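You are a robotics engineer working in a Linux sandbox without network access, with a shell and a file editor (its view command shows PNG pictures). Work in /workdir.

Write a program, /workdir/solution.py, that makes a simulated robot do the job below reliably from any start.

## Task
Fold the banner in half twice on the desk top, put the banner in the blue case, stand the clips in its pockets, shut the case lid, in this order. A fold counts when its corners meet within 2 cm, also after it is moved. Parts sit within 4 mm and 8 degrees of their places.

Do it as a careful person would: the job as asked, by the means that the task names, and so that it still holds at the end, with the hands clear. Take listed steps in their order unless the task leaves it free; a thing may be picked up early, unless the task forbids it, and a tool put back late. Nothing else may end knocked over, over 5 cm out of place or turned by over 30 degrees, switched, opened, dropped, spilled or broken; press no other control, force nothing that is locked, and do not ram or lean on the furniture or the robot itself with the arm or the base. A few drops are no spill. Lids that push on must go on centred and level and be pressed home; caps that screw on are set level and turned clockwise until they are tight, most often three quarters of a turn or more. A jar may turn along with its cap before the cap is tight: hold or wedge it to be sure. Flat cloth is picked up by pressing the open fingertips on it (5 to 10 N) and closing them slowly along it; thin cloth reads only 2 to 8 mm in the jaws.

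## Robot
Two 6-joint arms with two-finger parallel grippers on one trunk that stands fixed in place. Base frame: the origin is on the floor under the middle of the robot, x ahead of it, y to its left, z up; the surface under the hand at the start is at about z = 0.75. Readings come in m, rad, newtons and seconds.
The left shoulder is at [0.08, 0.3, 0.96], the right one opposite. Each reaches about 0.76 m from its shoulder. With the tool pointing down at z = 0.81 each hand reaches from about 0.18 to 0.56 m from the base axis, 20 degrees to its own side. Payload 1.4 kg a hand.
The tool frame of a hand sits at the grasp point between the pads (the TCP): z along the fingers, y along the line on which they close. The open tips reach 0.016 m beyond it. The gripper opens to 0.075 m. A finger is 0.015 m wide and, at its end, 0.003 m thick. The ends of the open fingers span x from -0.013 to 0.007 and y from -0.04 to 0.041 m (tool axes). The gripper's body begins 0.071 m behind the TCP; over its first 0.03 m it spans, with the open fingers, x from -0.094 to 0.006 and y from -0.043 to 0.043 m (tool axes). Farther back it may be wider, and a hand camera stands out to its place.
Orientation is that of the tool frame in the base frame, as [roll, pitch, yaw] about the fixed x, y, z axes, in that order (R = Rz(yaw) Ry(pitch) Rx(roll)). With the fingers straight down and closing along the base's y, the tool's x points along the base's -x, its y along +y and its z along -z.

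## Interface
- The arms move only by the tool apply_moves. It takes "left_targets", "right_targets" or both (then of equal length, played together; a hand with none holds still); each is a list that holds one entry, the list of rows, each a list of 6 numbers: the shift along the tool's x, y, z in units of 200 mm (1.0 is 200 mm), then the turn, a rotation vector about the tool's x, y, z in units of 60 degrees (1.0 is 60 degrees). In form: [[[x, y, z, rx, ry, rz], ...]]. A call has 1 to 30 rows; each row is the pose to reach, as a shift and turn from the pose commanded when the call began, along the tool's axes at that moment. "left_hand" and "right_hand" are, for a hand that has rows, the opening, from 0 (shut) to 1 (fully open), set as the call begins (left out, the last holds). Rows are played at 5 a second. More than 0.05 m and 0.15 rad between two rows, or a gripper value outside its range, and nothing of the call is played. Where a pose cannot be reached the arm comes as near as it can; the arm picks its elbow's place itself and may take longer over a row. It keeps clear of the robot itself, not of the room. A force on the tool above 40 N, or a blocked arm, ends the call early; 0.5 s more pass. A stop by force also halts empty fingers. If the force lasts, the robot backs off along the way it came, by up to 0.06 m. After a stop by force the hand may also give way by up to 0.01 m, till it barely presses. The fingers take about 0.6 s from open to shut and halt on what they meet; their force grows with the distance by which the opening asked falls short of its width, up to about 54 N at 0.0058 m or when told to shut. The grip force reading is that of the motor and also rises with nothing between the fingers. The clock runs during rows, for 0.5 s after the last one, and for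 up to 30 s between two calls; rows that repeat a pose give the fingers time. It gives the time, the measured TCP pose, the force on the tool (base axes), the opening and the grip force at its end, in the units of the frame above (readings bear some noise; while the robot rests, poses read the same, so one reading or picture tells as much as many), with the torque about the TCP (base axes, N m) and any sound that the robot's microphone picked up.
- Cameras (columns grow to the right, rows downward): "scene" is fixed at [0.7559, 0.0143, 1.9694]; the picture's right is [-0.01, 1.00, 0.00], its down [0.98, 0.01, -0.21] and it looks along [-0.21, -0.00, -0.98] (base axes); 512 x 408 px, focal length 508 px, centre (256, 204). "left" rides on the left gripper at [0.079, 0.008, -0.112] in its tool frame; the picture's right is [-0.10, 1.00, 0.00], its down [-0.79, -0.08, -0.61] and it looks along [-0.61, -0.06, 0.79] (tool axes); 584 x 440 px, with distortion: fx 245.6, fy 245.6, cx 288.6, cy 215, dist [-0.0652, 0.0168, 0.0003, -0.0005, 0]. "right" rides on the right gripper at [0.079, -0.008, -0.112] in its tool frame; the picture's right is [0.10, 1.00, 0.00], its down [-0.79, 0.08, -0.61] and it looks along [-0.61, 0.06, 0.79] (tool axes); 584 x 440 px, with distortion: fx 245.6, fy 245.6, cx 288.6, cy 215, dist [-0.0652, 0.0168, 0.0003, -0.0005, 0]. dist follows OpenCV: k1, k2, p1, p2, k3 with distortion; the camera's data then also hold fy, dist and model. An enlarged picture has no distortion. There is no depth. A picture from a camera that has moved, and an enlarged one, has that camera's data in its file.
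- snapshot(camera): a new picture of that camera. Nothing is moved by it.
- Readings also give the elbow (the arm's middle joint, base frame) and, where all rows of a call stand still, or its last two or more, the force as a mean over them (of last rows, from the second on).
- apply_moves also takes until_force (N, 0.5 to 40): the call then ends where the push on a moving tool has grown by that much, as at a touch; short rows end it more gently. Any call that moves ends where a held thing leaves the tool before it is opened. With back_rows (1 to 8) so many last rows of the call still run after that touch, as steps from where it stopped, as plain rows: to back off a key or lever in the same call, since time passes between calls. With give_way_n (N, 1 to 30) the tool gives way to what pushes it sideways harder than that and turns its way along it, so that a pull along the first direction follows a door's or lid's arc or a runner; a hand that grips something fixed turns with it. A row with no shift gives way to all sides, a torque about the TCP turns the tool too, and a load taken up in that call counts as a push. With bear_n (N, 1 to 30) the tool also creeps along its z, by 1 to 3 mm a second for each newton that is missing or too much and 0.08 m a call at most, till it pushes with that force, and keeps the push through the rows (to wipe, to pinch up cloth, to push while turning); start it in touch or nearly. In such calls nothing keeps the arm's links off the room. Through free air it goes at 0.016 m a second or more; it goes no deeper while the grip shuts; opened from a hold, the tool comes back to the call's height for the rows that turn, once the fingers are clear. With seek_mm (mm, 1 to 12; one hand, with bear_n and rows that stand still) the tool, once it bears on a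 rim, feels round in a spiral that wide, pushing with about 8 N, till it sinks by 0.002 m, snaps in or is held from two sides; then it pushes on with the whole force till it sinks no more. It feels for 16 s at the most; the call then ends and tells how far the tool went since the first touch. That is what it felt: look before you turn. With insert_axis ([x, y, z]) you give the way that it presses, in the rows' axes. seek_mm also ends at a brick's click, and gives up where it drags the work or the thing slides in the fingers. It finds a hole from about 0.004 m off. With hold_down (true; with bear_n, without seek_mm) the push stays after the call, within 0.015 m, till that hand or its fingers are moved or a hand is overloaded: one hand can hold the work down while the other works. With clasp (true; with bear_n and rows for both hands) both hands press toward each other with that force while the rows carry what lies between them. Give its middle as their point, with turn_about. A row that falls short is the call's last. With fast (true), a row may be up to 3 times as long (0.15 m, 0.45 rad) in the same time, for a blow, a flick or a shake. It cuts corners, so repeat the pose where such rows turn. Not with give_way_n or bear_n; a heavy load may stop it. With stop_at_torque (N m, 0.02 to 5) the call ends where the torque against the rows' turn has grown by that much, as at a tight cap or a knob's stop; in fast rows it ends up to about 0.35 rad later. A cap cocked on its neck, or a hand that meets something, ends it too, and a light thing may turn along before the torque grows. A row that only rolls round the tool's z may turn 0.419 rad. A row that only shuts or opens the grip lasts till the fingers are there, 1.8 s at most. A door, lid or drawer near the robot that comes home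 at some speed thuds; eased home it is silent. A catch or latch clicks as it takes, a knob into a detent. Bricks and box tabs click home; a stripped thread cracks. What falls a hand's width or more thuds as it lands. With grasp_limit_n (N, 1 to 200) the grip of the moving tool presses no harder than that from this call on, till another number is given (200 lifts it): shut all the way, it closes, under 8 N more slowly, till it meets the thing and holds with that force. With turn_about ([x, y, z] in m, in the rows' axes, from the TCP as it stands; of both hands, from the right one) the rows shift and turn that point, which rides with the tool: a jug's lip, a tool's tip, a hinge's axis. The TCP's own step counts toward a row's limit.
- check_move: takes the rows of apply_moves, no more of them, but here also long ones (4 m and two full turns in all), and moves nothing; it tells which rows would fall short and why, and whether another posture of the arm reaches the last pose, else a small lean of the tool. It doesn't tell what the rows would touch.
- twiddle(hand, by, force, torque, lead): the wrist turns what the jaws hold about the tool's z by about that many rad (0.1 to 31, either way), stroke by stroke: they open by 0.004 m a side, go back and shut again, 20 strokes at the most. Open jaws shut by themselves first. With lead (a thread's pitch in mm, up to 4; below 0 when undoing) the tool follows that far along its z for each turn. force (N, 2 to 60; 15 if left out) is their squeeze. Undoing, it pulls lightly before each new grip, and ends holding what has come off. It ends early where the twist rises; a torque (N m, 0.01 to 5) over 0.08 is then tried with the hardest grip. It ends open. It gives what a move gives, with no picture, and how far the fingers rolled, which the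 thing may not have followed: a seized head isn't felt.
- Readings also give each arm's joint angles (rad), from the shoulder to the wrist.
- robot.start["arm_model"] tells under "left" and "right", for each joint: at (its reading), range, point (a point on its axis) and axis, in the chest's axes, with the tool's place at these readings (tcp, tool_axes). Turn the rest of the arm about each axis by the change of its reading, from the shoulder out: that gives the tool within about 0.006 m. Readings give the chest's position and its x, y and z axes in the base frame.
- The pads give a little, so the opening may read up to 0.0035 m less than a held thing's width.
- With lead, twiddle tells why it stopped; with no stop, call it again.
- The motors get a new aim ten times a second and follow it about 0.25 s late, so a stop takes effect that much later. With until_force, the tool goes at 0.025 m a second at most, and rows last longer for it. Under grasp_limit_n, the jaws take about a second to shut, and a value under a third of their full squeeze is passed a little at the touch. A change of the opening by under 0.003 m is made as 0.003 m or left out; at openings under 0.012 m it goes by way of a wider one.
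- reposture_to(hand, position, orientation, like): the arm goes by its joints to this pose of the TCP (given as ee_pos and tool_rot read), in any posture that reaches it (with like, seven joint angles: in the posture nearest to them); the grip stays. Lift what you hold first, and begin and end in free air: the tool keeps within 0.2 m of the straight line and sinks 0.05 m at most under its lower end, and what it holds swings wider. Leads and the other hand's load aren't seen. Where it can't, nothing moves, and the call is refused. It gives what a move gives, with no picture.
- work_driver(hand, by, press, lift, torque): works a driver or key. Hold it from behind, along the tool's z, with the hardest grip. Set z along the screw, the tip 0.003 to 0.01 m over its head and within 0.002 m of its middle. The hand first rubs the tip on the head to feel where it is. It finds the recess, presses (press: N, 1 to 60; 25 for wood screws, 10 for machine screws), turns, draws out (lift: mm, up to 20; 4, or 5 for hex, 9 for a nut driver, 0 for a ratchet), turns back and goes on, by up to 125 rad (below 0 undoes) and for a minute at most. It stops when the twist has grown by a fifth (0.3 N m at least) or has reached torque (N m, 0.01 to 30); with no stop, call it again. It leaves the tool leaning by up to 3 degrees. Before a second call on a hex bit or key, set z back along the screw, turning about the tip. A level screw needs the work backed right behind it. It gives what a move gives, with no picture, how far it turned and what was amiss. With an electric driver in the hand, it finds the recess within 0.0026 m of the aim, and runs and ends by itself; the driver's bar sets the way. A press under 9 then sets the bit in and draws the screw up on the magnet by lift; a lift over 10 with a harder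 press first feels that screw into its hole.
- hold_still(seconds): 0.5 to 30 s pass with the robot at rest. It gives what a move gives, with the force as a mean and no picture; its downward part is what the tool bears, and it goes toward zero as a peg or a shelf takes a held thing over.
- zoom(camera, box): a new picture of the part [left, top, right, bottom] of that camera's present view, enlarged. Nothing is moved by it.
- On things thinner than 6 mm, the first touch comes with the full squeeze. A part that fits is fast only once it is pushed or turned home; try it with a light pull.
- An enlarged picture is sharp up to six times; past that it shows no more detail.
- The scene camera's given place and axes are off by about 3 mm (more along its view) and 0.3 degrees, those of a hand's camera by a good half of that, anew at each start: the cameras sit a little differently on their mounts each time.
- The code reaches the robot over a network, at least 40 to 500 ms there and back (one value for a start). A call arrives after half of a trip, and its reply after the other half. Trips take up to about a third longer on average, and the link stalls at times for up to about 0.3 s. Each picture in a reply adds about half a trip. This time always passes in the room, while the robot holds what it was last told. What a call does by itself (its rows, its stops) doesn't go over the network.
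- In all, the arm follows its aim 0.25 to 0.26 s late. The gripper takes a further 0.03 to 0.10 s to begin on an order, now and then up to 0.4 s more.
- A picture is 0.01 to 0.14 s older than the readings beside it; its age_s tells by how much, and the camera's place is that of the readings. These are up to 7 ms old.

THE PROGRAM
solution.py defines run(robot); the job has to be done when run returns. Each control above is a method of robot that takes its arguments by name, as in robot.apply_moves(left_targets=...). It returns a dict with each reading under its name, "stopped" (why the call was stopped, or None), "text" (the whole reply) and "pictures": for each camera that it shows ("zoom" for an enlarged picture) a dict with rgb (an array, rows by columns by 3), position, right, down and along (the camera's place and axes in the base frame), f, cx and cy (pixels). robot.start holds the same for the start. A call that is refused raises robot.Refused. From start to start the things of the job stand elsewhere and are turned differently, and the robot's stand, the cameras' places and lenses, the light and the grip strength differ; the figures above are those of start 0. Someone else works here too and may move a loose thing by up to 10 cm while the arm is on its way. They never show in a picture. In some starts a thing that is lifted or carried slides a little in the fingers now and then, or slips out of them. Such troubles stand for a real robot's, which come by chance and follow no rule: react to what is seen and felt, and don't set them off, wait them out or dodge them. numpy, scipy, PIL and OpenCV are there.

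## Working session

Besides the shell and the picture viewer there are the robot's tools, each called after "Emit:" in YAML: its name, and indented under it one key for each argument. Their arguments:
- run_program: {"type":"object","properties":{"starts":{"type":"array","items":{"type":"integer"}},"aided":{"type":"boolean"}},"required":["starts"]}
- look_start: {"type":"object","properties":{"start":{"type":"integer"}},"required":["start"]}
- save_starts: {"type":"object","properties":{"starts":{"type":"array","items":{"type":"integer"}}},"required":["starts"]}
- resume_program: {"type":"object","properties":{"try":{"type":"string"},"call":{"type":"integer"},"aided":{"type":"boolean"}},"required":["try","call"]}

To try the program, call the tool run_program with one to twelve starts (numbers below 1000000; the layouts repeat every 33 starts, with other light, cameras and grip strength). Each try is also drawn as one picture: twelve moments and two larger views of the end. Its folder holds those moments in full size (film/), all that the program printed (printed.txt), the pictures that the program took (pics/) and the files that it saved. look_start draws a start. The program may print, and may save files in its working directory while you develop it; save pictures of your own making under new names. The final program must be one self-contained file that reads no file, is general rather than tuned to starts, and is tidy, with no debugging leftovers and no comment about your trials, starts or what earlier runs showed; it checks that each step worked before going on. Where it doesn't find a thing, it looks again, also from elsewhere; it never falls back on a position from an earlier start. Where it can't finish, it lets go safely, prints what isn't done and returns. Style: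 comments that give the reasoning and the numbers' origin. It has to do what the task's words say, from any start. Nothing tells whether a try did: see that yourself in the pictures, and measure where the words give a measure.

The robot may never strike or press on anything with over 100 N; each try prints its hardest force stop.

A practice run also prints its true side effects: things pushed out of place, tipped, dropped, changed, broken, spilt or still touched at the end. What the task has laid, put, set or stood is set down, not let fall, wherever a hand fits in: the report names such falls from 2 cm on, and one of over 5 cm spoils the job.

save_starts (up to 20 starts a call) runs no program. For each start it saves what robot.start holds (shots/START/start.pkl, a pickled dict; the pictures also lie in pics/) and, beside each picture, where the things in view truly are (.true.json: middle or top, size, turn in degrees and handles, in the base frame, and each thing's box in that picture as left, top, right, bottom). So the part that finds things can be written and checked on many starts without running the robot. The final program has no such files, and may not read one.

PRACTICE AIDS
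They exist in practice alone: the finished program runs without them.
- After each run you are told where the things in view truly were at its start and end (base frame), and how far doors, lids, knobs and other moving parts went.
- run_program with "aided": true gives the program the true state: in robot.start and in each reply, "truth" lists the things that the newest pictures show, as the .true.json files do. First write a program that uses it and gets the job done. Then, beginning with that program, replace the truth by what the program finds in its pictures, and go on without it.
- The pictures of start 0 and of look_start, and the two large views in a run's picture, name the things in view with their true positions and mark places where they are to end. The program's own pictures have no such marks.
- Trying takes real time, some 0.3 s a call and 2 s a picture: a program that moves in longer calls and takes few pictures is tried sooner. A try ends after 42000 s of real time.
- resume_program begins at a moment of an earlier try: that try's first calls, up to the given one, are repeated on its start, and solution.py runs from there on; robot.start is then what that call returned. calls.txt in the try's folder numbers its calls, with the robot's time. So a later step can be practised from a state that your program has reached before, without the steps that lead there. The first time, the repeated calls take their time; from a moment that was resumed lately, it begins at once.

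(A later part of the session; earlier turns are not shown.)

```bash
cd /workdir; cat src/10_motion.py
```

```text
import re
from copy import copy
from functools import lru_cache
from itertools import chain, islice, product

import numpy as np
import cv2
from scipy import ndimage
from scipy.optimize import least_squares
from scipy.spatial.transform import Rotation

# ---------------------------------------------------------------------------------------------
# Geometry of the arms
# ---------------------------------------------------------------------------------------------

HANDS = ("left", "right")
SIDE = {"left": 1.0, "right": -1.0}
OTHER = {"left": "right", "right": "left"}
DESK_Z = 0.75
TIP = 0.016  # the fingertips reach this far beyond the TCP
FULL_GAP = 0.075
ROW_TIME, LONGEST_ROW = 0.2, 0.125
UP = np.array([0.0, 0.0, 1.0])
POINTING_DOWN = np.diag([-1.0, 1.0, -1.0])

# Link sizes and joint ranges, read off robot.start["arm_model"].
ARM_ROOT = {hand: np.array([0.06, 0.3 * SIDE[hand]]) for hand in HANDS}
SHOULDER_OUT, SHOULDER_Z = 0.02, 0.96
UPPER_ARM, FOREARM, WRIST_LINK, ELBOW_ZERO = 0.264, 0.2523, 0.074, 0.240
WRIST_TO_TCP = np.array([0.0437, 0.0, 0.1664])
JOINT_LOW = np.array([-2.58, -1.536, 0.30, -1.536, -1.536, -2.059])
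JOINT_HIGH = np.array([2.58, 2.059, 3.054, 1.536, 1.536, 2.059])
# Where there is a choice the elbow is kept bent: stretched, its friction can read as a force of 40 N on the tool.
ELBOW_BENT = 0.58
MOST_TWIST = 1.92  # of the hand's yaw from the arm's own direction: the last joint's range, less a margin
# Friction stops each joint short of its command; this is four fifths of that angle, so as not to overshoot.
JOINT_DRAG = np.radians([0.25, 1.0, 0.8, 0.6, 0.35, 0.6])
# Spheres (x, y, z, radius in the tool's axes) round wrist, gripper, fingers and camera, sized from pictures.
HAND_SPHERES = np.array([[-0.044, 0, -0.166, 0.045], [-0.044, 0, -0.115, 0.052], [-0.04, 0.035, -0.07, 0.035],
                         [-0.04, -0.035, -0.07, 0.035], [-0.02, 0.035, -0.03, 0.022], [-0.02, -0.035, -0.03, 0.022],
                         [-0.003, 0.025, 0.004, 0.012], [-0.003, -0.025, 0.004, 0.012], [0.035, 0, -0.125, 0.022],
                         [0.079, 0, -0.112, 0.025]])
# The robot refuses poses that it reckons too near to itself; these margins cover how its reckoning differs from the spheres.
ARM_ROOM, TRUNK_ROOM = 0.02, 0.015
# Reasons for a stop that a sticking joint can also set off.
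FALSE_ALARMS = ("arm was blocked", "fell short")


class Trouble(Exception):
    """A step failed in a way that the program cannot mend."""


def unit(v):
    return np.asarray(v, float) / (np.linalg.norm(v) + 1e-12)


def norm(v):
    return float(np.linalg.norm(v))


def wrap(angle, period=2 * np.pi):
    return (angle + period / 2) % period - period / 2


def bearing(v):
    return float(np.arctan2(v[1], v[0]))


def heading(angle):
    return np.array([np.cos(angle), np.sin(angle)])


def across(v):
    """The plane vector v turned a quarter turn to the left."""
    return np.array([-v[1], v[0]])


def at(xy, height):
    """The point this high above the desk."""
    return np.array([xy[0], xy[1], DESK_Z + height])


def turn(rotvec):
    return cv2.Rodrigues(np.asarray(rotvec, float))[0]


def yawed(yaw):
    return turn(UP * yaw)


def turn_between(a, b):
    """Rotation vector, in base axes, that takes orientation a to b."""
    return Rotation.from_matrix(b @ a.T).as_rotvec()


def tool(yaw, tilt=0.0, toward=None):
    """Fingers down, closing across the direction yaw, then swung out by tilt toward a bearing."""
    toward = yaw if toward is None else toward
    axis = np.array([np.sin(toward), -np.cos(toward), 0.0])
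    return turn(axis * tilt) @ turn(UP * yaw) @ POINTING_DOWN


def outward(hand, point):
    """The bearing of a point as seen from the arm's first joint."""
    return bearing(np.asarray(point)[:2] - ARM_ROOT[hand])


def joints_for(hand, position, axes):
    """Inverse kinematics: the six joint angles, and by how far (m) the pose is beyond the stretched arm."""
    wrist = position - axes @ WRIST_TO_TCP
    swing = outward(hand, wrist)
    local = turn(-UP * swing) @ axes
    sideways = np.arcsin(np.clip(local[1, 2], -1, 1))
    pitch = np.arctan2(local[0, 2], local[2, 2]) % (2 * np.pi)
    roll = bearing(((turn([0, pitch, 0]) @ turn([-sideways, 0, 0])).T @ local)[:, 0])
    out = norm(wrist[:2] - ARM_ROOT[hand]) - SHOULDER_OUT - WRIST_LINK * np.sin(pitch)
    up = wrist[2] - SHOULDER_Z - WRIST_LINK * np.cos(pitch)
    span = np.hypot(out, up)
    bend = np.arccos(np.clip((span**2 - UPPER_ARM**2 - FOREARM**2) / (2 * UPPER_ARM * FOREARM), -1, 1))
    shoulder = np.arctan2(out, up) - np.arctan2(FOREARM * np.sin(bend), UPPER_ARM + FOREARM * np.cos(bend))
    elbow = bend + ELBOW_ZERO
    joints = np.array([swing, shoulder, elbow, wrap(pitch - shoulder - elbow), sideways, roll])
    return joints, max(0.0, span - UPPER_ARM - FOREARM)


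def pose_for(hand, joints):
    """Forward kinematics."""
    swing, shoulder, elbow, wrist, sideways, roll = joints
    slopes = np.array([shoulder, shoulder + elbow - ELBOW_ZERO, shoulder + elbow + wrist])
    links = np.array([UPPER_ARM, FOREARM, WRIST_LINK])
    centre = np.append(ARM_ROOT[hand] + heading(swing) * (SHOULDER_OUT + links @ np.sin(slopes)),
                       SHOULDER_Z + links @ np.cos(slopes))
    axes = turn(UP * swing) @ turn([0, slopes[2], 0]) @ turn([-sideways, 0, 0]) @ turn(UP * roll)
    return centre + axes @ WRIST_TO_TCP, axes


def jacobian(hand, joints):
    """Shift and turn of the tool (rows) for each joint (columns)."""
    position, axes = pose_for(hand, joints)
    nudged = [pose_for(hand, joints + 1e-5 * step) for step in np.eye(6)]
    return np.array([np.append(p - position, turn_between(axes, r)) for p, r in nudged]).T / 1e-5


def joint_room(hand, position, axes, elbow=ELBOW_BENT):
    """How far (rad) the joint nearest to a limit stays from it at this pose; below 0 if out of reach."""
    joints, beyond = joints_for(hand, position, axes)
    return float(min(*(joints - JOINT_LOW), *(JOINT_HIGH - joints), joints[2] - elbow)) - 10 * beyond


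def blend(a, b, share):
    return a[0] + (b[0] - a[0]) * share, turn(turn_between(a[1], b[1]) * share) @ a[1]


def stride(a, b):
    """The distance between two poses; as in a row's limits, 3 rad count as a metre."""
    return max(norm(b[0] - a[0]), norm(turn_between(a[1], b[1])) / 3)


def within_reach(hand, pose, elbow=0.0):
    """The pose, with the fingers swung outward as far as it takes to keep the joints off their limits."""
    point, axes = pose
    pivot = np.append(-across(heading(outward(hand, point))), 0)
    best, most = pose, -np.inf
    for tilt in np.arange(0, 1.2, 0.03):
        leaning = turn(pivot * tilt) @ axes
        room = joint_room(hand, point, leaning, elbow)
        if room > 0.05:
            return point, leaning
        if room > most + 0.01:
            best, most = (point, leaning), room
    return best


def swung(hand, a, b, share):
    """A pose between a and b on an arc round the arm's root, on which no joint turns the long way round."""
    polar = [np.array([outward(hand, p), norm(p[:2] - ARM_ROOT[hand]), p[2]]) for p, _ in (a, b)]
    swing, radius, z = polar[0] + share * (polar[1] - polar[0])
    joints = [joints_for(hand, *pose)[0] for pose in (a, b)]
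    axes = pose_for(hand, joints[0] + share * (joints[1] - joints[0]))[1]
    return np.append(ARM_ROOT[hand] + radius * heading(swing), z), axes


def arm_spheres(hand, pose):
    """Middles and radii of spheres that hold the arm from the middle of the upper arm on."""
    point, axes = pose
    swing, shoulder, elbow, wrist = joints_for(hand, point, axes)[0][:4]

    def along(slope):
        return np.append(np.sin(slope) * heading(swing), np.cos(slope))

    joint = np.append(ARM_ROOT[hand] + SHOULDER_OUT * heading(swing), SHOULDER_Z) + UPPER_ARM * along(shoulder)
    forearm = joint + np.outer(np.linspace(0, FOREARM, 5), along(shoulder + elbow - ELBOW_ZERO))
    motor = point - axes @ WRIST_TO_TCP + 0.055 * along(shoulder + elbow + wrist - np.pi / 2)
    middles = np.vstack([forearm, motor, point + HAND_SPHERES[:, :3] @ axes.T, joint - 0.1 * along(shoulder)])
    return middles, np.concatenate([[0.065] + [0.05] * 4, [0.042], HAND_SPHERES[:, 3], [0.045]])


def between_arms(poses):
    """How far the two arms stay from each other."""
    (left, left_radii), (right, right_radii) = (arm_spheres(hand, poses[hand]) for hand in HANDS)
    return float((np.linalg.norm(left[:, None] - right, axis=-1) - left_radii[:, None] - right_radii).min())


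def off_trunk(hand, pose):
    """How far the hand stays from the beam that carries the arms, whose size is that which check_move keeps off."""
    middles, radii = arm_spheres(hand, pose)
    return float((np.linalg.norm(np.maximum(np.abs(middles) - [0.166, 0.44, 0.871], 0), axis=1) - radii).min())


def off_desk(hand, pose):
    """How far the gripper's body and the camera stay above the desk."""
    middles, radii = arm_spheres(hand, pose)
    return float((middles[:, 2] - radii)[radii >= 0.025].min() - DESK_Z)


def yaw_of(axes):
    """The yaw that tool() was given, for a tool that leans by less than a quarter turn."""
    lean = np.cross(axes[:, 2], -UP)
    return bearing(turn(unit(lean) * np.arccos(np.clip(-axes[2, 2], -1, 1))) @ -axes[:, 0])


def upright(hand, point, yaw=None, room=0.15):
    """The pose at a point with the fingers as near to vertical as the reach allows."""
    point, out = np.array(point, float), outward(hand, point)
    yaw = out if yaw is None else out + np.clip(wrap(yaw - out), -1.8, 1.8)
    poses = [(point, tool(yaw, tilt, out)) for tilt in np.arange(0, 1.6, 0.04)]
    rooms = [min(joint_room(hand, *pose), room) for pose in poses]
    return poses[int(np.argmax(rooms))]


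def fingertips(pose):
    return pose[0] + TIP * pose[1][:, 2]


def fingertips_at(hand, point, axes):
    """The pose with the fingertips at a point, its axes turned and swung outward no more than the joints require."""
    out = outward(hand, point)
    twist = wrap(yaw_of(axes) - out)
    axes = yawed(np.clip(twist, -MOST_TWIST, MOST_TWIST) - twist) @ axes
    best, most = None, -np.inf
    for tilt in np.arange(0, 1.6, 0.04):
        leaning = turn(np.append(-across(heading(out)), 0) * tilt) @ axes
        pose = point - TIP * leaning[:, 2], leaning
        room = joint_room(hand, *pose)
        if room > 0.11:
            return pose
        if room > most + 0.01:
            best, most = pose, room
    return best


def both_at(places, axes):
    """Poses for both hands' fingertips at these places, leaning apart as far as the arms need room."""
    pivot = np.append(across(unit((places["left"] - places["right"])[:2])), 0)
    best, most = None, -np.inf
    for lean in np.arange(0, 0.71, 0.1):
        poses = {hand: fingertips_at(hand, places[hand], turn(pivot * lean * SIDE[hand]) @ axes[hand]) for hand in HANDS}
        room = between_arms(poses)
        if room > ARM_ROOM:
            return poses
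        if room > most:
            best, most = poses, room
    return best


class Arms:
    """Moves the hands to true poses in the base frame, making up for the joints' zero errors and friction."""

    def __init__(self, robot):
        self.robot = robot
        self.state = robot.start
        self.zero_error = {hand: np.zeros(6) for hand in HANDS}
        self.sent, self.aim, self.lead = {}, {}, {}
        self.clicks, self.adrift = 0, set()
        for hand in HANDS:
            self.take_reading_as_aim(hand)

    def reading(self, hand):
        axes = Rotation.from_euler("xyz", self.state[hand + "_tool_rot"]).as_matrix()
        return np.array(self.state[hand + "_ee_pos"]), axes

    def joints(self, hand):
        return joints_for(hand, *self.reading(hand))[0] + self.zero_error[hand]

    def pose(self, hand):
        return pose_for(hand, self.joints(hand))

    def gap(self, hand):
        return self.state[hand + "_finger_gap"]

    def set_zero_error(self, hand, zero_error):
        self.aim[hand] = pose_for(hand, joints_for(hand, *self.aim[hand])[0] + zero_error - self.zero_error[hand])
        self.zero_error[hand] = zero_error

    def take_reading_as_aim(self, hand):
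        self.sent[hand], self.aim[hand], self.lead[hand] = self.reading(hand), self.pose(hand), np.zeros(6)

    def regain(self, hand):
        """Rows count from the commanded pose, which is only roughly known after a stop: this sets it anew, in free air."""
        if hand in self.adrift:
            point, axes = self.sent[hand]
            self.state = self.robot.reposture_to(hand=hand, position=point.tolist(), like=list(self.state[hand + "_joint angles"]),
                                                 orientation=Rotation.from_matrix(axes).as_euler("xyz").tolist())
            self.adrift.remove(hand)

    def _commands(self, hand, poses):
        """The poses to ask for: each joint's command leads by its drag in the direction in which it moves."""
        commands, before = [], joints_for(hand, *self.aim[hand])[0]
        for pose in poses:
            joints, lead = joints_for(hand, *pose)[0], self.lead[hand]
            self.lead[hand] = np.clip(lead + 3 * (joints - before), np.minimum(lead, -JOINT_DRAG), np.maximum(lead, JOINT_DRAG))
            commands.append(pose_for(hand, np.clip(joints + self.lead[hand] - self.zero_error[hand], JOINT_LOW, JOINT_HIGH)))
            before = joints
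        return commands

    def _play(self, rows, gaps=None, **options):
        """One call of apply_moves. Returns why it ended early, if it did."""
        commands = {hand: self._commands(hand, poses) for hand, poses in rows.items()}
        for hand, poses in commands.items():
            origin, axes = self.sent[hand]
            options[hand + "_targets"] = [[
                (axes.T @ (p - origin) / 0.2).tolist() + (axes.T @ turn_between(axes, r) / (np.pi / 3)).tolist()
                for p, r in poses]]
            if max(map(stride, [self.sent[hand]] + poses, poses)) > 0.049:
                options["fast"] = True
        for hand, gap in (gaps or {}).items():
            options[hand + "_hand"] = float(np.clip(gap / FULL_GAP, 0, 1))
        self.state = self.robot.apply_moves(**options)
        self.clicks += "click" in self.state["text"]
        stopped = self.state["stopped"]
        short = re.search(r"out of reach.*?row (\d+)", self.state["text"])
        if short and not stopped:
            stopped = f"fell short in row {short[1]}"
        for hand in HANDS if stopped else ():
            # A stop also makes an idle hand's present place its command.
            self.take_reading_as_aim(hand)
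            self.adrift.add(hand)
        for hand in () if stopped else rows:
            self.sent[hand], self.aim[hand] = commands[hand][-1], rows[hand][-1]
        return stopped

    def follow(self, paths, speed=0.2, gaps=None, wait=0, **options):
        """Move the hands in step through their waypoints; speed is in m/s, or a list with one for each leg."""
        legs = len(next(iter(paths.values())))
        rows = {hand: [] for hand in paths}
        for leg, pace in enumerate(np.broadcast_to(speed, legs)):
            ends = {hand: (path[leg - 1] if leg else self.aim[hand], path[leg]) for hand, path in paths.items()}
            count = max(1, int(np.ceil(max(stride(*pair) for pair in ends.values()) / (ROW_TIME * pace))))
            shares = np.arange(1, count + 1) / count
            if leg == legs - 1 and pace > 0.15:
                shares = np.insert(shares, -1, 1 - 0.25 / count)  # a gentle stop, as the wrist trails
            for hand, pair in ends.items():
                rows[hand] += [within_reach(hand, blend(*pair, share)) for share in shares]
        return self.play(rows, gaps, wait, **options)

    def play(self, rows, gaps=None, wait=0, despite=FALSE_ALARMS, **options):
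        """Any number of rows; a hand that has fewer waits for the other. A stop for a reason in despite is passed over once."""
        count = max(map(len, rows.values())) + wait
        steps = {hand: [self.aim[hand]] for hand in rows}
        for index in range(count):
            ends = {hand: (steps[hand][-1], poses[min(index, len(poses) - 1)]) for hand, poses in rows.items()}
            parts = 1 + int(max(stride(*pair) for pair in ends.values()) / LONGEST_ROW)
            for hand, pair in ends.items():
                steps[hand] += [blend(*pair, part / parts) for part in range(1, parts + 1)]
        for first in range(1, len(next(iter(steps.values()))), 30):
            stopped = self._play({hand: poses[first:first + 30] for hand, poses in steps.items()}, gaps, **options)
            row = re.search(r"in row (\d+)", stopped or "")
            if row and any(reason in stopped for reason in despite):
                rest = {hand: poses[min(first + int(row[1]), len(poses)) - 1:] for hand, poses in steps.items()}
                return self.play(rest, gaps, despite=(), **options)
            if stopped:
                return stopped
        return None

    def go(self, hand, *waypoints, gap=None, **options):
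        return self.follow({hand: list(waypoints)}, gaps=None if gap is None else {hand: gap}, **options)

    def grip(self, gaps, **options):
        return self.play({hand: [self.aim[hand]] for hand in gaps}, gaps, **options)

    def settle(self, hands, tolerance=0.001, tries=4):
        """Nudge the joints' commands till the hands, which must be free of contact, rest at their aims."""
        for _ in range(tries):
            off = [hand for hand in hands if stride(self.pose(hand), self.aim[hand]) > tolerance]
            if not off:
                return
            for hand in off:
                miss = joints_for(hand, *self.aim[hand])[0] - self.joints(hand)
                way = np.sign(miss)
                # A joint sticks till its command is a whole drag ahead; what it already has of that counts.
                lead = way * np.maximum(way * (self.lead[hand] + miss), 0.8 * JOINT_DRAG)
                self.lead[hand] = np.where(np.abs(miss) > 0.001, lead, self.lead[hand])
            self.play({hand: [self.aim[hand]] for hand in off})
```

```bash
cd /workdir; cat src/50_cloth.py
```

```text
# ---------------------------------------------------------------------------------------------
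# Handling cloth
# ---------------------------------------------------------------------------------------------

PINCH_DEPTH = 0.02  # the arm gives about 0.4 N for each millimetre, so this presses with some 8 N
LAYER = 0.002  # what each layer adds to a stack's height
SWING = 0.115  # of a shake: about the longest row that the arm takes
HANG_BACK = 0.065  # the banner hangs this far before the place to which its lower edge is drawn
# Kinds of pinch: the angle from a tip's inward direction at which the fingers best close, how far off that they may be,
# and what a radian off costs. Closing along an edge raises a pleat, which runs in from that edge as a fold does.
ROUGH = (0.0, 1.4, 1.0)
SPIKE = (np.pi / 2, 1.6, 1.5)
PLEAT = (np.pi / 2, 0.25, 5.0)
SCOOP = (0.0, 0.1, 0.0)
MIDDLE = (np.pi / 2, 0.1, 0.0)
PLEAT_INSET = 0.016  # the fingers' middle keeps this far inside an edge along which they close
# Openings: a small pinch takes no other layer of a heap along, a larger one more surely raises a loop from flat cloth.
ON_HEAP, ON_TIP, ON_FLAT, ON_PACKET = 0.04, 0.048, 0.06, 0.07


class Pinch:
    """A way for a hand to pinch the cloth at a tip of its outline.

    One fingertip stands on the cloth, the other on the desk just outside it. The hand follows inward as they close,
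    so the first stays where it is and the second pushes all layers up between them.
    Closing across a tip, the hand stays where it is.
    """

    def __init__(self, hand, tip, yaw, tilt, opening, stack):
        self.hand, self.tip, self.yaw, self.tilt, self.opening, self.stack = hand, tip, yaw, tilt, opening, stack
        closing = across(heading(yaw))
        self.closing = closing if closing @ tip.inward >= 0 else -closing
        straight = self.closing @ tip.inward
        self.scoop = min(1.0, np.sqrt(2) * straight) if straight > 0.25 else 0.0
        aside = min(PLEAT_INSET / np.sin(tip.angle / 2), 0.024) * (tip.inward - straight * self.closing)
        # The outer finger starts 7 mm outside the edge that it pushes.
        self.inset = self.scoop * (opening / 2 - 0.007) * self.closing + aside
        self.sweep = self.scoop * opening / 2 * self.closing
        self.cost, self.slip, self.shift, self.depth = 0.0, np.zeros(2), np.zeros(2), 0.0

    @property
    def anchor(self):
        """The place on the cloth that the fingertips hold."""
        return self.tip.place + self.inset + self.sweep + self.slip

    def keep_behind(self, edge):
        """Move in so that no finger goes over the desk's edge, where it would catch. Returns by how much."""
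        short = max(0.0, edge + 0.015 + abs(self.closing[0]) * self.opening / 2 - self.tip.place[0] - self.inset[0])
        self.inset = self.inset + [short, 0]
        return short

    def pose(self, rise, shift=(0, 0), shut=0.0):
        """The pose with the fingertips this far above the desk, once the fingers have shut by that share."""
        # The inner fingertip stands higher by the stack, so that the outer one stays on the desk under all layers.
        lean = self.scoop * self.stack / max(self.opening * (1 - shut), 0.02)
        axes = turn(np.append(-across(self.closing), 0) * lean) @ tool(self.yaw, self.tilt)
        return at(self.tip.place + self.inset + shift + shut * self.sweep, rise) - TIP * axes[:, 2], axes


class Grasp:
    """Both hands holding the banner: their axes in a lane along x, how far left of its middle each is, the cloth's drop."""

    def __init__(self, axes, lefts, drop):
        self.axes, self.lefts, self.drop = axes, lefts, drop

    @classmethod
    def of(cls, pinches, drop):
        """The grasp that keeps these pinches as they are to the cloth."""
        end = Lane.behind([p.tip for p in pinches])
        return cls({p.hand: tool(p.yaw - end.slant, p.tilt) for p in pinches},
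                   {p.hand: (p.anchor - end.origin) @ end.left - 0.001 * SIDE[p.hand] for p in pinches}, drop)

    @property
    def span(self):
        return self.lefts["left"] - self.lefts["right"]

    def spanning(self, span):
        return Grasp(self.axes, {hand: left + SIDE[hand] * (span - self.span) / 2 for hand, left in self.lefts.items()}, self.drop)

    def turned(self, slant):
        return {hand: yawed(slant) @ axes for hand, axes in self.axes.items()}

    def poses(self, lane, ahead, height):
        return both_at({hand: at(lane.point(ahead, left), height) for hand, left in self.lefts.items()}, self.turned(lane.slant))


class ClothPlanner(Crew):
    """Chooses pinches and lanes that the arms can manage. Costs count roughly in radians of awkwardness."""

    def pinch_choices(self, hand, tip, opening, kind=None, layers=1):
        """The pinches that the arm can make at a tip, best first. A narrow tip is simply taken between the fingers."""
        best, leeway, price = kind or (ROUGH if tip.angle > np.radians(50) else SPIKE)
        out, choices = outward(hand, tip.place), []
        askews = [askew for askew in np.arange(-7, 9) * np.pi / 16 if abs(abs(askew) - best) < leeway]
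        for askew, side in product(askews, (-1, 1)):
            yaw, off = out + wrap(bearing(tip.inward) + askew + side * np.pi / 2 - out), abs(askew) - best
            for tilt in (0, 0.15, 0.3, 0.45, 0.6, 0.75, -0.2, -0.4) if abs(yaw - out) < JOINT_HIGH[5] else ():
                pinch = Pinch(hand, tip, yaw, tilt, opening, layers * LAYER)
                pinch.cost = price * abs(off) + 0.2 * abs(yaw - out) + 2 * abs(tilt) + 40 * pinch.keep_behind(self.edge)
                if self.can_make(pinch):
                    choices.append(pinch)
        return sorted(choices, key=lambda pinch: pinch.cost)

    def can_make(self, pinch):
        hand, down = pinch.hand, pinch.pose(0)
        return (all(joint_room(hand, *pose) > 0.08 for pose in (pinch.pose(-0.015, shut=1), pinch.pose(0.04), down))
                and off_trunk(hand, pinch.pose(-PINCH_DEPTH)) > TRUNK_ROOM - 0.005 and self.case.clearance(hand, down) > 0.01
                and off_desk(hand, down) > 0.008
                and min(self.case.clearance(hand, pose, walls=False) for pose in (down, pinch.pose(0.1))) > 0.03)

    def pairs(self, tips, *how):
        """The two hands' pinches at these tips that leave room between the arms, best first, one for each pair of yaws."""
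        choices, yaws = [self.pinch_choices(hand, tip, *how) for hand, tip in zip(HANDS, tips)], set()
        for pair in sorted(product(*choices), key=pinching_cost)[:1500]:
            if (pair[0].yaw, pair[1].yaw) not in yaws and all(
                    between_arms({p.hand: p.pose(rise, shut=shut) for p in pair}) > ARM_ROOM for rise, shut in ((0, 1), (0.05, 0))):
                yaws.add((pair[0].yaw, pair[1].yaw))
                yield pair

    def best_pair(self, ends, *how):
        """The best pinches at any of these pairs of tips, or None."""
        return min((pair for tips in ends for pair in islice(self.pairs(tips, *how), 1)), key=pinching_cost, default=None)

    def lanes(self, widths, depth, slants, backs=(0.06,)):
        """Lanes between the case and the row of clips for a cloth with this near and far width and this depth.

        It stays behind the desk's edge by one of backs, and as far from the robot's beam, which the hands' cameras would meet.
        """
        beside, lanes = self.case.place[1] + CASE_HALF, []
        for slant, back in product(slants, backs):
            spots = np.array([Lane([0, 0], slant).point(ahead, side * width / 2) for ahead, width in zip((0, depth), widths) for side in (1, -1)])
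            for apart in np.arange(0.025, max(0.59 - np.ptp(spots[:, 1]), 0.05), 0.03):
                origin = [max(self.edge, 0.23) + back, beside + apart] - spots.min(0)
                lanes.append(Lane(origin, slant, 12 * max(0.0, 0.08 - apart) + 0.2 * abs(slant)))
        return sorted(lanes, key=lambda lane: lane.cost)

    def strain(self, grasp, lane, ahead, height):
        """What a station costs: much where room is lacking, and a little where the hands have to leave the grasp's axes."""
        poses = grasp.poses(lane, ahead, height)
        lacks, bent = [ARM_ROOM - between_arms(poses)], 0.0
        for hand, axes in grasp.turned(lane.slant).items():
            pose = poses[hand]
            lacks += [TRUNK_ROOM - off_trunk(hand, pose), 0.012 - off_desk(hand, pose), 0.1 * (0.05 - joint_room(hand, *pose)),
                      0.03 - self.case.clearance(hand, pose, walls=False), 0.015 - self.case.clearance(hand, pose)]
            bent += norm(turn_between(pose[1], axes))
        return 200 * np.maximum(lacks, 0).sum() + bent * (1.5 if height < 0.03 else 0.2)

    def best_lane(self, grasp, lanes, stations, onward, least=np.inf):
        """The cheapest lane, or None if none costs under least, and its cost.

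        For a lane, stations gives those on the way to it, and onward the cost of the next step there.
        """
        best = None
        for lane in lanes:
            cost = lane.cost
            for station in stations(lane):
                cost += self.strain(grasp, *station) if cost < least else 0
            cost += onward(lane) if cost < least else 0
            if cost < least:
                best, least = lane, cost
        return best, least


def pinching_cost(pinches):
    return sum(pinch.cost for pinch in pinches) if pinches else 10.0


class ClothHands(ClothPlanner):
    """The moves that spreading, folding and stowing have in common."""

    def holds(self, hand, least=0.0004):
        """Shut on nothing the jaws read up to 1 mm, mostly 0; a layer adds about 0.8 mm."""
        return least < self.arms.gap(hand) < 0.025

    def look(self):
        self.park()
        views = map(self.eyes.banner, chain([None], self.other_views()))
        view = next((view for view in views if view.found), None)
        if view is None:
            raise Trouble("the banner is not to be seen on the desk")
        dbg_view(view, self)
        return view

    def pinch(self, pinches, flat=False, depth=PINCH_DEPTH):
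        """Make these pinches; one that comes up empty is made once more, larger. Returns whether all hold."""
        arms, open_hands = self.arms, list(pinches)
        if self.travel({p.hand: p.pose(0.04) for p in pinches}, {p.hand: p.opening for p in pinches}, 0.12, wait=1):
            return False
        for _ in range(2):
            if self._press_and_close(open_hands, depth):
                return False
            open_hands = [p for p in open_hands if not self.holds(p.hand, 0.0011)]
            if not open_hands:
                return True
            for p in open_hands:
                vars(p).update(vars(Pinch(p.hand, p.tip, p.yaw, p.tilt, min(p.opening + 0.015, FULL_GAP), p.stack)))
                p.inset = p.inset + (0 if flat else 0.012) * p.tip.inward
                p.keep_behind(self.edge)
            arms.grip({p.hand: p.opening for p in open_hands})
            arms.follow({p.hand: [p.pose(0.04)] for p in open_hands}, 0.1, wait=1)
        return False

    def press(self, pinches, depth, shut=0.0):
        """Press the fingertips down from just above. Returns why it was stopped, if it was."""
        arms = self.arms
        stopped = arms.follow({p.hand: [p.pose(0.014, shut=shut)] for p in pinches}, 0.1, wait=1)
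        for p in pinches:
            # Going on the same way, the joints keep the same lag, so what is off here can be taken out on the way down.
            lag = p.pose(0.014, shut=shut)[0] - arms.pose(p.hand)[0]
            p.shift, p.depth = lag[:2], depth - min(lag[2], 0)
        return stopped or arms.follow({p.hand: [p.pose(-p.depth, p.shift, shut)] for p in pinches}, 0.07)

    def slide_fingers(self, pinches, shares):
        """Shut the pressing fingers by each of these shares in turn. Returns why it was stopped, if it was."""
        for share in shares:
            stopped = self.arms.play({p.hand: [p.pose(-p.depth, p.shift, share)] for p in pinches},
                                     {p.hand: p.opening * (1 - share) for p in pinches}, grasp_limit_n=30)
            # Cloth that shifts between the fingers is reported as lost; whether it is shows in the end.
            if stopped and "left the tool" not in stopped:
                return stopped
        return None

    def _press_and_close(self, pinches, depth):
        arms, stopped = self.arms, self.press(pinches, depth)
        if stopped:
            return stopped
        for p in pinches:
            p.slip = (arms.pose(p.hand)[0] - p.pose(0)[0])[:2]
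        dbg_pinch(self, pinches, 'press')
        stopped = self.slide_fingers(pinches, (1 / 3, 2 / 3, 1))
        dbg_pinch(self, pinches, 'shut')
        arms.follow({p.hand: [p.pose(0.025, shut=1)] for p in pinches}, 0.12, {p.hand: 0 for p in pinches}, wait=1,
                    despite=FALSE_ALARMS + ("left the tool",))
        dbg_pinch(self, pinches, 'up')
        return stopped

    def release(self, ways, opening=0.06):
        """Open the fingers, each hand going its way meanwhile so that the pinched loop can unroll there, and lift them."""
        arms, starts = self.arms, dict(self.arms.aim)
        for share in (0.5, 1):
            # Where the closing line slopes, the hand rises by what the lower finger would sink.
            shifts = {hand: share * opening / 2 * np.append(way, abs(starts[hand][1][2, 1])) for hand, way in ways.items()}
            arms.play({hand: [within_reach(hand, (starts[hand][0] + shift, starts[hand][1]), ELBOW_BENT)] for hand, shift in shifts.items()},
                      dict.fromkeys(ways, share * opening), despite=FALSE_ALARMS + ("left the tool",))
        arms.follow({hand: [within_reach(hand, raised(arms.aim[hand], 0.05), ELBOW_BENT)] for hand in ways}, 0.1)

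    def let_go(self):
        """Set down what the hands hold, in the middle of the free desk if it hangs from them, and draw them back."""
        arms = self.arms
        holding = [hand for hand in HANDS if self.holds(hand)]
        if any(fingertips(arms.pose(hand))[2] > DESK_Z + 0.045 for hand in holding):
            self.park([hand for hand in HANDS if hand not in holding])
            lane = Lane([max(self.edge + 0.1, 0.32), self.case.place[1] + 0.38], 0.0)
            height = max(arms.aim[hand][0][2] for hand in holding) - DESK_Z
            grasp = Grasp(dict.fromkeys(HANDS, POINTING_DOWN), {hand: 0.11 * SIDE[hand] for hand in HANDS}, height)
            path = [grasp.poses(lane, 0.12 * (1 - share), share * height + 0.015) for share in (0.8, 0.4, 0)]
            arms.follow({hand: [poses[hand] for poses in path] for hand in holding}, 0.2)
        shut = [hand for hand in HANDS if arms.gap(hand) < 0.025 and stride(arms.aim[hand], PARKED[hand]) > 0.01]
        if shut:
            arms.grip(dict.fromkeys(shut, 0.04))
        self.park()

    def carry(self, stations, speed=0.2, **options):
        """Both hands through a list of pairs of poses. Returns whether both still hold."""
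        stopped = self.arms.follow({hand: [station[hand] for station in stations] for hand in HANDS}, speed, **options)
        return not stopped and all(map(self.holds, HANDS))

    def span(self):
        return norm(fingertips(self.arms.pose("left")) - fingertips(self.arms.pose("right")))

    def hands_lane(self):
        """The lane that starts midway between the hands, square to the line through them."""
        left, right = (fingertips(self.arms.aim[hand])[:2] for hand in HANDS)
        return Lane((left + right) / 2, wrap(bearing(left - right) - np.pi / 2))

    def hang(self, grasp, lane, ahead, height, speed=0.25):
        """Lift what both hands hold off the desk to a station, turning the pair as they go. Returns whether they hold."""
        starts = [fingertips(self.arms.aim[hand]) for hand in HANDS]
        middle, slant = (starts[0] + starts[1]) / 2, self.hands_lane().slant
        goal = at(lane.point(ahead, np.mean(list(grasp.lefts.values()))), height)
        spans = [norm((starts[0] - starts[1])[:2]), grasp.span]
        before = {hand: yawed(-slant) @ self.arms.aim[hand][1] for hand in HANDS}
        stations = []
        for share in np.linspace(0, 1, 7)[1:]:
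            # The pair turns before it is high, where the forearms would be in each other's way.
            turned = min(1.0, 1.5 * share)
            way = Lane((middle + (goal - middle) * share)[:2], slant + (lane.slant - slant) * turned)
            axes = {hand: turn(turn_between(before[hand], grasp.axes[hand]) * turned) @ before[hand] for hand in HANDS}
            lefts = {hand: SIDE[hand] * np.interp(share, [0, 1], spans) / 2 for hand in HANDS}
            stations.append(Grasp(axes, lefts, 0).poses(way, 0, middle[2] - DESK_Z + (goal[2] - middle[2]) * share**0.8))
        return self.carry(stations, speed)

    def shake(self, swings):
        """Rows to and fro are near the second sway of the hanging cloth: it whips, and layers that cling fall open."""
        rows = {hand: [within_reach(hand, (self.arms.aim[hand][0] + swing * share, self.arms.aim[hand][1]))
                       for share in (1, 0) * 5] for hand, swing in swings.items()}
        return not self.arms.play(rows, wait=8) and all(map(self.holds, swings))

    def shake_out(self, lane):
        return self.shake({hand: np.append(SWING * lane.ahead - 0.005 * SIDE[hand] * lane.left, -0.02) for hand in HANDS})
```

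```bash
cd /workdir; cat src/55_spread.py src/65_stow.py
```

```text
# ---------------------------------------------------------------------------------------------
# Spreading the banner out
# ---------------------------------------------------------------------------------------------

DIAGONAL = np.hypot(LONG, SHORT)
GRIP_INSET = 0.02  # a pinched corner is held about this far in
DROPS = {LONG: SHORT - GRIP_INSET, DIAGONAL: LONG * SHORT / DIAGONAL}
APEX_ASIDE = (LONG**2 - SHORT**2) / (2 * DIAGONAL)  # of the free corners from the diagonal's middle
PLEAT_HEIGHT = 0.022  # of the cloth that stands between the fingers
HEM = 0.042  # a pleat this far behind a corner leaves the corner itself free
BEAM_X = 0.163  # the front of the beam that carries the arms


def length_held(span):
    """Which of the banner's lengths is taken to lie between hands that have it taut this far apart."""
    return DIAGONAL if span > LONG - 0.01 else LONG


class Spreader(ClothHands):
    """Opens the heap out: by a corner, then by the diagonal, then by a long side.

    Each time the banner is hung and laid down again, the part that hung lowest trails behind, smooth and easy to take.
    """

    def __init__(self, arms, eyes):
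        super().__init__(arms, eyes)
        self.flat_lane, self.tried = None, []

    def take_any(self, view):
        """Pinch the tip that is most like a corner. Returns the hand that holds it, or None."""
        def unlikeness(tip):
            return tip.angle - 5 * norm(tip.place - view.middle)

        tips = sorted(view.tips, key=unlikeness)[:4] + [view.tip_toward([-1, side]) for side in (-1, 0, 1)]
        choices = [choice for tip, hand in product(tips, HANDS) for choice in self.pinch_choices(hand, tip, ON_HEAP)[:1]]
        # A tip that has been tried in vain gives way to another.
        pinch = min(choices, default=None, key=lambda choice: unlikeness(choice.tip) + 0.3 * choice.cost + 0.3 * (choice.hand == "right")
                    + sum(norm(choice.tip.place - place) < 0.03 for place in self.tried))
        if pinch is None:
            raise Trouble("the banner is out of reach")
        self.tried.append(pinch.tip.place)
        return pinch.hand if self.pinch([pinch]) else None

    def take_trailing(self, hand, expected, most_unlike):
        """Pinch the corner that trails about there, while the other hand keeps its hold. Returns whether that worked."""
        other = self.arms.aim[OTHER[hand]]

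        def unlikeness(tip):
            return 10 * norm(tip.place - expected.place) + abs(wrap(bearing(tip.inward) - bearing(expected.inward))) + max(tip.angle - 1.7, 0)

        def tip_in(view):
            dbg_view(view, self)
            tips = view.tips + [view.tip_toward(-expected.inward)] if view.found else []
            return min((tip for tip in tips if view.seen[tip.index] and unlikeness(tip) < most_unlike), key=unlikeness, default=None)

        self.park([hand])
        tip = tip_in(self.eyes.banner())
        if tip is None:
            # The arm that holds may hide it from the scene camera.
            above = at(np.maximum(expected.place - [0.03, 0], [0.29, -1]), 0.2)
            hovers = [upright(hand, above, outward(hand, above) + twist) for twist in (0, 0.4, -0.4, 0.8, -0.8)]
            hover = max(hovers, key=lambda pose: round(min(between_arms({hand: pose, OTHER[hand]: other}), 2 * ARM_ROOM), 2))
            if not self.travel({hand: hover}, {hand: FULL_GAP}, 0.12, wait=2):
                tip = tip_in(self.eyes.banner_near(hand, expected.place, LAYER, 0.22))
        if tip is None:
            return False
        log('trailing', hand[0], 'exp', mm(expected.place), 'off', mm(tip.place - expected.place), 'from holder', mm(norm(tip.place - other[0][:2])), round(unlikeness(tip), 1))
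        choices = [choice for choice in self.pinch_choices(hand, tip, ON_TIP)[:40] if all(
            between_arms({hand: choice.pose(rise), OTHER[hand]: other}) > ARM_ROOM for rise in (0, 0.1))]
        return bool(choices) and self.pinch(choices[:1])

    def take_tail(self, holder):
        """Hung by any point, the banner's lowest point is a corner: lay that down sideways for the other hand to take."""
        arms, way = self.arms, np.array([0.0, SIDE[holder]])
        # Clear of the case, and where one hand can hold it high and the other reach it.
        beside = self.case.place[1]
        y = max(beside + 0.19, -0.13) if holder == "left" else np.clip(beside + 0.4, 0.03, 0.22)
        place = np.array([max(self.edge + 0.12, 0.36), y])

        def station(point, height, lean=0.0):
            # Leaning the way it goes, the hand leaves room over the tail.
            axes = turn(np.append(across(way), 0) * lean) @ tool(outward(holder, point))
            return fingertips_at(holder, at(point, height), axes)

        midway = (fingertips(arms.aim[holder])[:2] + place + 0.1 * way) / 2
        if arms.go(holder, station(midway, 0.3), station(place, 0.53), speed=0.3, wait=2):
            return False
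        if not self.shake({holder: np.append(SWING * way, -0.03)}):
            return False
        dbg_hung(self, 'single', holder)
        path = [station(place + along * way, height, lean) for along, height, lean in ((0.1, 0.42, 0), (0.26, 0.28, 0.3), (0.38, 0.2, 0.6))]
        if arms.go(holder, *path, speed=0.3) or not self.holds(holder):
            return False
        return self.take_trailing(OTHER[holder], Tip.square(place + 0.04 * way, way), 3.2)

    @property
    def overhang(self):
        """How far before the desk's edge the banner is let down."""
        return min((self.edge - BEAM_X) * 0.6, 0.05)

    def hanging_lane(self):
        """Where the banner can hang and be shaken clear of the case and of the robot."""
        return Lane([max(self.edge + 0.07, 0.31), max(self.case.place[1] + 0.39, 0.0)], 0.0)

    def stretch(self, grasp):
        """Lift the banner with both hands and draw it taut. Returns the grasp as it is then, or None."""
        lane, height = self.hanging_lane(), grasp.drop + 0.06
        if not self.hang(grasp, lane, -HANG_BACK, height):
            return None
        # The arms are soft: where the hands no longer follow, the cloth is taut.
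        while grasp.span < DIAGONAL and grasp.span - self.span() < 0.022:
            grasp = grasp.spanning(grasp.span + 0.025)
            if not self.carry([grasp.poses(lane, -HANG_BACK, height)], 0.1):
                return None
        log('taut', mm(self.span() - 0.008)); dbg_hung(self, 'taut')
        return grasp.spanning(self.span() - 0.008)

    def stretch_corners(self, span):
        """The same for hands that hold a corner each and start this far apart."""
        aim = self.arms.aim
        slant = bearing(aim["left"][0] - aim["right"][0]) - np.pi / 2
        # Hands that point nearly along their arms take least room; a twisted grip does no harm at this stage.
        axes = {hand: tool(np.clip(wrap(yaw_of(aim[hand][1]) - slant) + 0.4 * SIDE[hand], -0.7, 0.7) - 0.4 * SIDE[hand]) for hand in HANDS}
        grasp = self.stretch(Grasp(axes, {hand: SIDE[hand] * span / 2 for hand in HANDS}, DROPS[LONG]))
        return grasp and Grasp(axes, grasp.lefts, DROPS[length_held(grasp.span)])

    def leave_to(self, holder):
        """The other hand lets go of the hanging banner."""
        self.arms.grip({OTHER[holder]: 0.05})
        self.park([OTHER[holder]])

    def take_diagonal(self, holder):
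        """Each hand in turn takes the lowest corner, till the two hold opposite ones. Returns the grasp, or None."""
        # Good holds on the diagonal measured 0.46 to 0.49 m; in the end a worse one will do.
        for least in (0.45, 0.44, 0.41, 0.0):
            grasp = self.take_tail(holder) and self.stretch_corners(0.33)
            if not grasp or grasp.span > least:
                return grasp
            holder = OTHER[holder]
            self.leave_to(holder)

    def ease_when_flat(self, lane):
        """What it costs to take the banner, to turn it over and to fold it, where it lies in a lane."""
        return sum(pinching_cost(self.best_pair([lane.sides(ahead, LONG)], ON_FLAT, PLEAT)) for ahead in (HEM, SHORT / 2))

    def plan_lay(self, grasp):
        """The best lane in which to lay the banner down, away from the robot."""
        held, backs = length_held(grasp.span), (0.035, 0.06, 0.085)
        if held == LONG and self.flat_lane:
            return self.flat_lane
        lanes = self.lanes((LONG, LONG) if held == LONG else (0, grasp.span), grasp.drop, [0.0], backs)
        lane, cost = self.best_lane(grasp, lanes, lambda lane: [(lane, grasp.drop, 0.012)], self.ease_when_flat if held == LONG else lambda lane: 0)
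        log('lane', mm(lane.origin), round(lane.slant, 2), 'cost', round(cost, 1))
        self.flat_lane = lane if held == LONG else self.flat_lane
        return lane

    def lay(self, grasp):
        """Shake the banner and lay it down. Returns the lane, or None.

        Its lower edge goes down between the robot and the desk and is drawn up over the desk's edge,
        which opens corners that are bent under.
        """
        lane, drop = self.plan_lay(grasp), grasp.drop
        aloft = Lane([self.hanging_lane().origin[0], lane.origin[1]], 0.0)
        if not (self.carry([grasp.poses(aloft, -HANG_BACK, drop + 0.07)]) and self.shake_out(aloft)):
            return None
        dbg_hung(self, 'shaken')
        brink = self.edge - lane.origin[0]
        gap = brink - self.overhang
        stations = [(gap, drop - 0.08), (brink + 0.05, drop - 0.11), (0.6 * drop, 0.07), (drop - 0.035, 0.03), (drop, 0.012)]
        laid = (self.carry([grasp.poses(lane, gap, drop + 0.04)], 0.12, wait=5)
                and self.carry([grasp.poses(lane, *station) for station in stations], [0.12, 0.12, 0.15, 0.12, 0.08]))
        return lane if laid else None

    def upper_corner(self, lane):
        """For the banner laid down by its diagonal: the hand on whose side the upper layer's free corner lies, and about where.

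        Only one face is printed, with a stripe along each short side, so just one of the two layers shows a stripe:
        the upper one if the middle, where they overlap, shows print too.
        """
        view = self.eyes.banner()
        if view.found:
            lane = Lane(lane.point(lane.local(view.line - lane.origin)[:, 0].min()), lane.slant)
        striped = max(HANDS, key=lambda hand: view.printed(lane, (0, 0.1), sorted([0.02 * SIDE[hand], 0.25 * SIDE[hand]])))
        # The middle's share of print measured over 0.16 on the front and under 0.02 on the back.
        hand = striped if view.printed(lane, (0.13, 0.3), (-0.08, 0.08)) > 0.07 else OTHER[striped]
        dbg_view(view, self); log('upper', hand, 'striped', striped, round(view.printed(lane, (0.13, 0.3), (-0.08, 0.08)), 2))
        return hand, Tip.square(lane.point(0.015, SIDE[hand] * APEX_ASIDE), lane.ahead)

    def open_out(self, view):
        """Take the heap up and lay it down by a long side. A hand that took the lower layer's corner would twist it."""
        holder = self.take_any(view)
        grasp = holder and self.take_diagonal(holder)
        for _ in range(3):
            lane = grasp and self.lay(grasp)
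            if not lane:
                break
            if length_held(grasp.span) == LONG:
                self.release(dict.fromkeys(HANDS, 0.6 * lane.ahead), 0.05)
                break
            taker, corner = self.upper_corner(lane)
            self.release({taker: 0.6 * lane.ahead}, 0.05)
            grasp = self.take_trailing(taker, corner, 2.4) and self.stretch_corners(0.27)
            if grasp and grasp.span < SHORT + 0.01:
                self.leave_to(OTHER[taker])
                grasp = self.take_diagonal(OTHER[taker])
        self.let_go()

    def turn_over(self, pinches):
        """Lay the banner down anew by a pleat behind each near corner, so that its far edge trails and is drawn flat.

        A pinched corner stays creased; these are only turned up in a hem, which falls open when it next hangs.
        """
        grasp = self.pinch(pinches, flat=True) and self.stretch(Grasp.of(pinches, SHORT - HEM - PLEAT_HEIGHT))
        lane = grasp and self.lay(grasp)
        if lane:
            self.release(dict.fromkeys(HANDS, lane.ahead), 0.04)
        self.let_go()
        return bool(lane)

    def measure(self, slant=0.0):
        """The banner as a sheet, from a picture that it fills."""
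        line = self.look().line
        low, high = line.min(0) - 0.03, line.max(0) + 0.03
        return Sheet(BannerView(self.eyes.desk(low, high), low, high), slant)

    @staticmethod
    def is_open(sheet):
        """Whether the banner lies in one layer but for its edges, with a long side toward the robot."""
        return (sheet.view.area > 0.55 * LONG * SHORT and -0.06 < sheet.width - LONG < 0.02
                and all(55 < np.degrees(corner.angle) < 130 for corner in sheet.near))

    @staticmethod
    def is_smooth(sheet, most_lack):
        """Whether its near edge has its whole length and two whole corners."""
        return sheet.width > LONG - 0.012 and all(corner.lack < most_lack and 80 < np.degrees(corner.angle) < 103 for corner in sheet.near)

    def spread(self, rounds, make_room):
        """Returns the sheet once both long edges in turn have lain smooth toward the robot, or None."""
        turns, smooth, self.tried = 0, False, []
        for _ in range(rounds):
            make_room()
            sheet = self.measure(); dbg_sheet(self, sheet)
            # Blur takes up to 5 mm off a whole corner; one that is turned in lacks 11 mm or more.
            was_smooth, smooth = smooth, self.is_open(sheet) and self.is_smooth(sheet, 0.007 + 0.001 * turns)
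            if smooth and was_smooth and sheet.depths.min() > SHORT - HEM - 0.03 or dbg_enough(self, sheet, turns):
                return sheet
            pinches = turns < 6 and self.is_open(sheet) and self.best_pair([sheet.on_sides(HEM)], ON_FLAT, PLEAT)
            log('ROUND', 'turn' if pinches else 'diagonal', smooth)
            if pinches:
                turns, smooth = turns + 1, self.turn_over(pinches) and smooth
            else:
                turns, smooth = 0, False
                self.open_out(self.look())
        return None
# ---------------------------------------------------------------------------------------------
# Putting the banner in the case
# ---------------------------------------------------------------------------------------------

STOW_HEIGHT = 0.108
TAIL_Y = 0.097  # where the packet's corners come to lie: it is 0.21 m long, in a case of 0.25 m


class Stower(Folder):
    """Takes the packet by the middle of a short side, all layers together, and draws it into the case."""

    def way_in(self, pinch, tail):
        """Poses that draw the packet over the wall, with this length trailing behind the fingers, and down to the floor.

        The hand stays high till the tail has dropped off the rim: lower, the tail would stand up against the wall and flip over.
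        It keeps the tilt of its pinch, as a tilt would steer the cloth aside.
        """
        case = self.case
        axes = yawed(case.yaw) @ turn([0.2, 0, 0]) @ tool(0, pinch.tilt)
        start, rest = case.local(at(pinch.anchor, 0))[1], TAIL_Y - tail
        stations = [(max(start - 0.04, 0.19), 0.075), (0.14, STOW_HEIGHT), (CASE_INSIDE - 0.88 * tail, STOW_HEIGHT),
                    (rest + 0.02, 0.06), (rest + 0.002, 0.028), (rest, CASE_FLOOR + 0.012)]
        return [(case.point([BAY_X, y, height]) - TIP * axes[:, 2], axes) for y, height in stations]

    def stow(self, packet):
        """The packet's lane leads toward the case, with the crease ahead. Returns whether it is in."""
        self.locate_case()
        arms = self.arms

        def way_in(pinch):
            return self.way_in(pinch, (pinch.anchor - packet.origin) @ packet.ahead)

        def lack(pinch):
            return max(0.0, *(0.08 - joint_room("right", *pose) for pose in way_in(pinch)))

        pinch = min(self.packet_pinches(packet.ends(packet.depth)[0]), key=lack, default=None)
        log('STOW', pinch and (mm(pinch.tip.place), pinch.tilt))
        if pinch is None or not self.pinch([pinch]):
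            return False
        dbg_hung(self, 'lifted')
        path = way_in(pinch)
        if arms.go("right", *path[:2], speed=0.1): return False
        dbg_hover(self, 'right')
        if arms.go("right", path[2], speed=0.06, wait=1): return False
        dbg_hover(self, 'right'); dbg_hung(self, 'over')
        if arms.go("right", *path[3:], speed=0.06) or not self.holds("right"):
            return False
        self.release({"right": -0.8 * across(heading(self.case.yaw))})
        self.park()
        return self.stowed()

    def stowed(self):
        """Whether the banner lies within the walls and clear of the pockets."""
        eyes = self.eyes
        self.locate_case()
        low, high = self.case.place - 0.2, self.case.place + [0.2, 0.3]
        view = BannerView(eyes.desk(low, high), low, high, 0.015)
        dbg_view(view, self)
        if not view.found:
            return False
        local = self.case.local(np.column_stack([view.line, np.zeros(len(view.line))]))
        log('STOWED x', mm([local[:, 0].min(), local[:, 0].max()]), 'y', mm([local[:, 1].min(), local[:, 1].max()]))
        dbg_fold(self, 3, Lane([0, 0], 0))
        return local[:, 0].min() > DIVIDER_X[0] - 0.003 and np.abs(local[:, :2]).max() < CASE_HALF
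```

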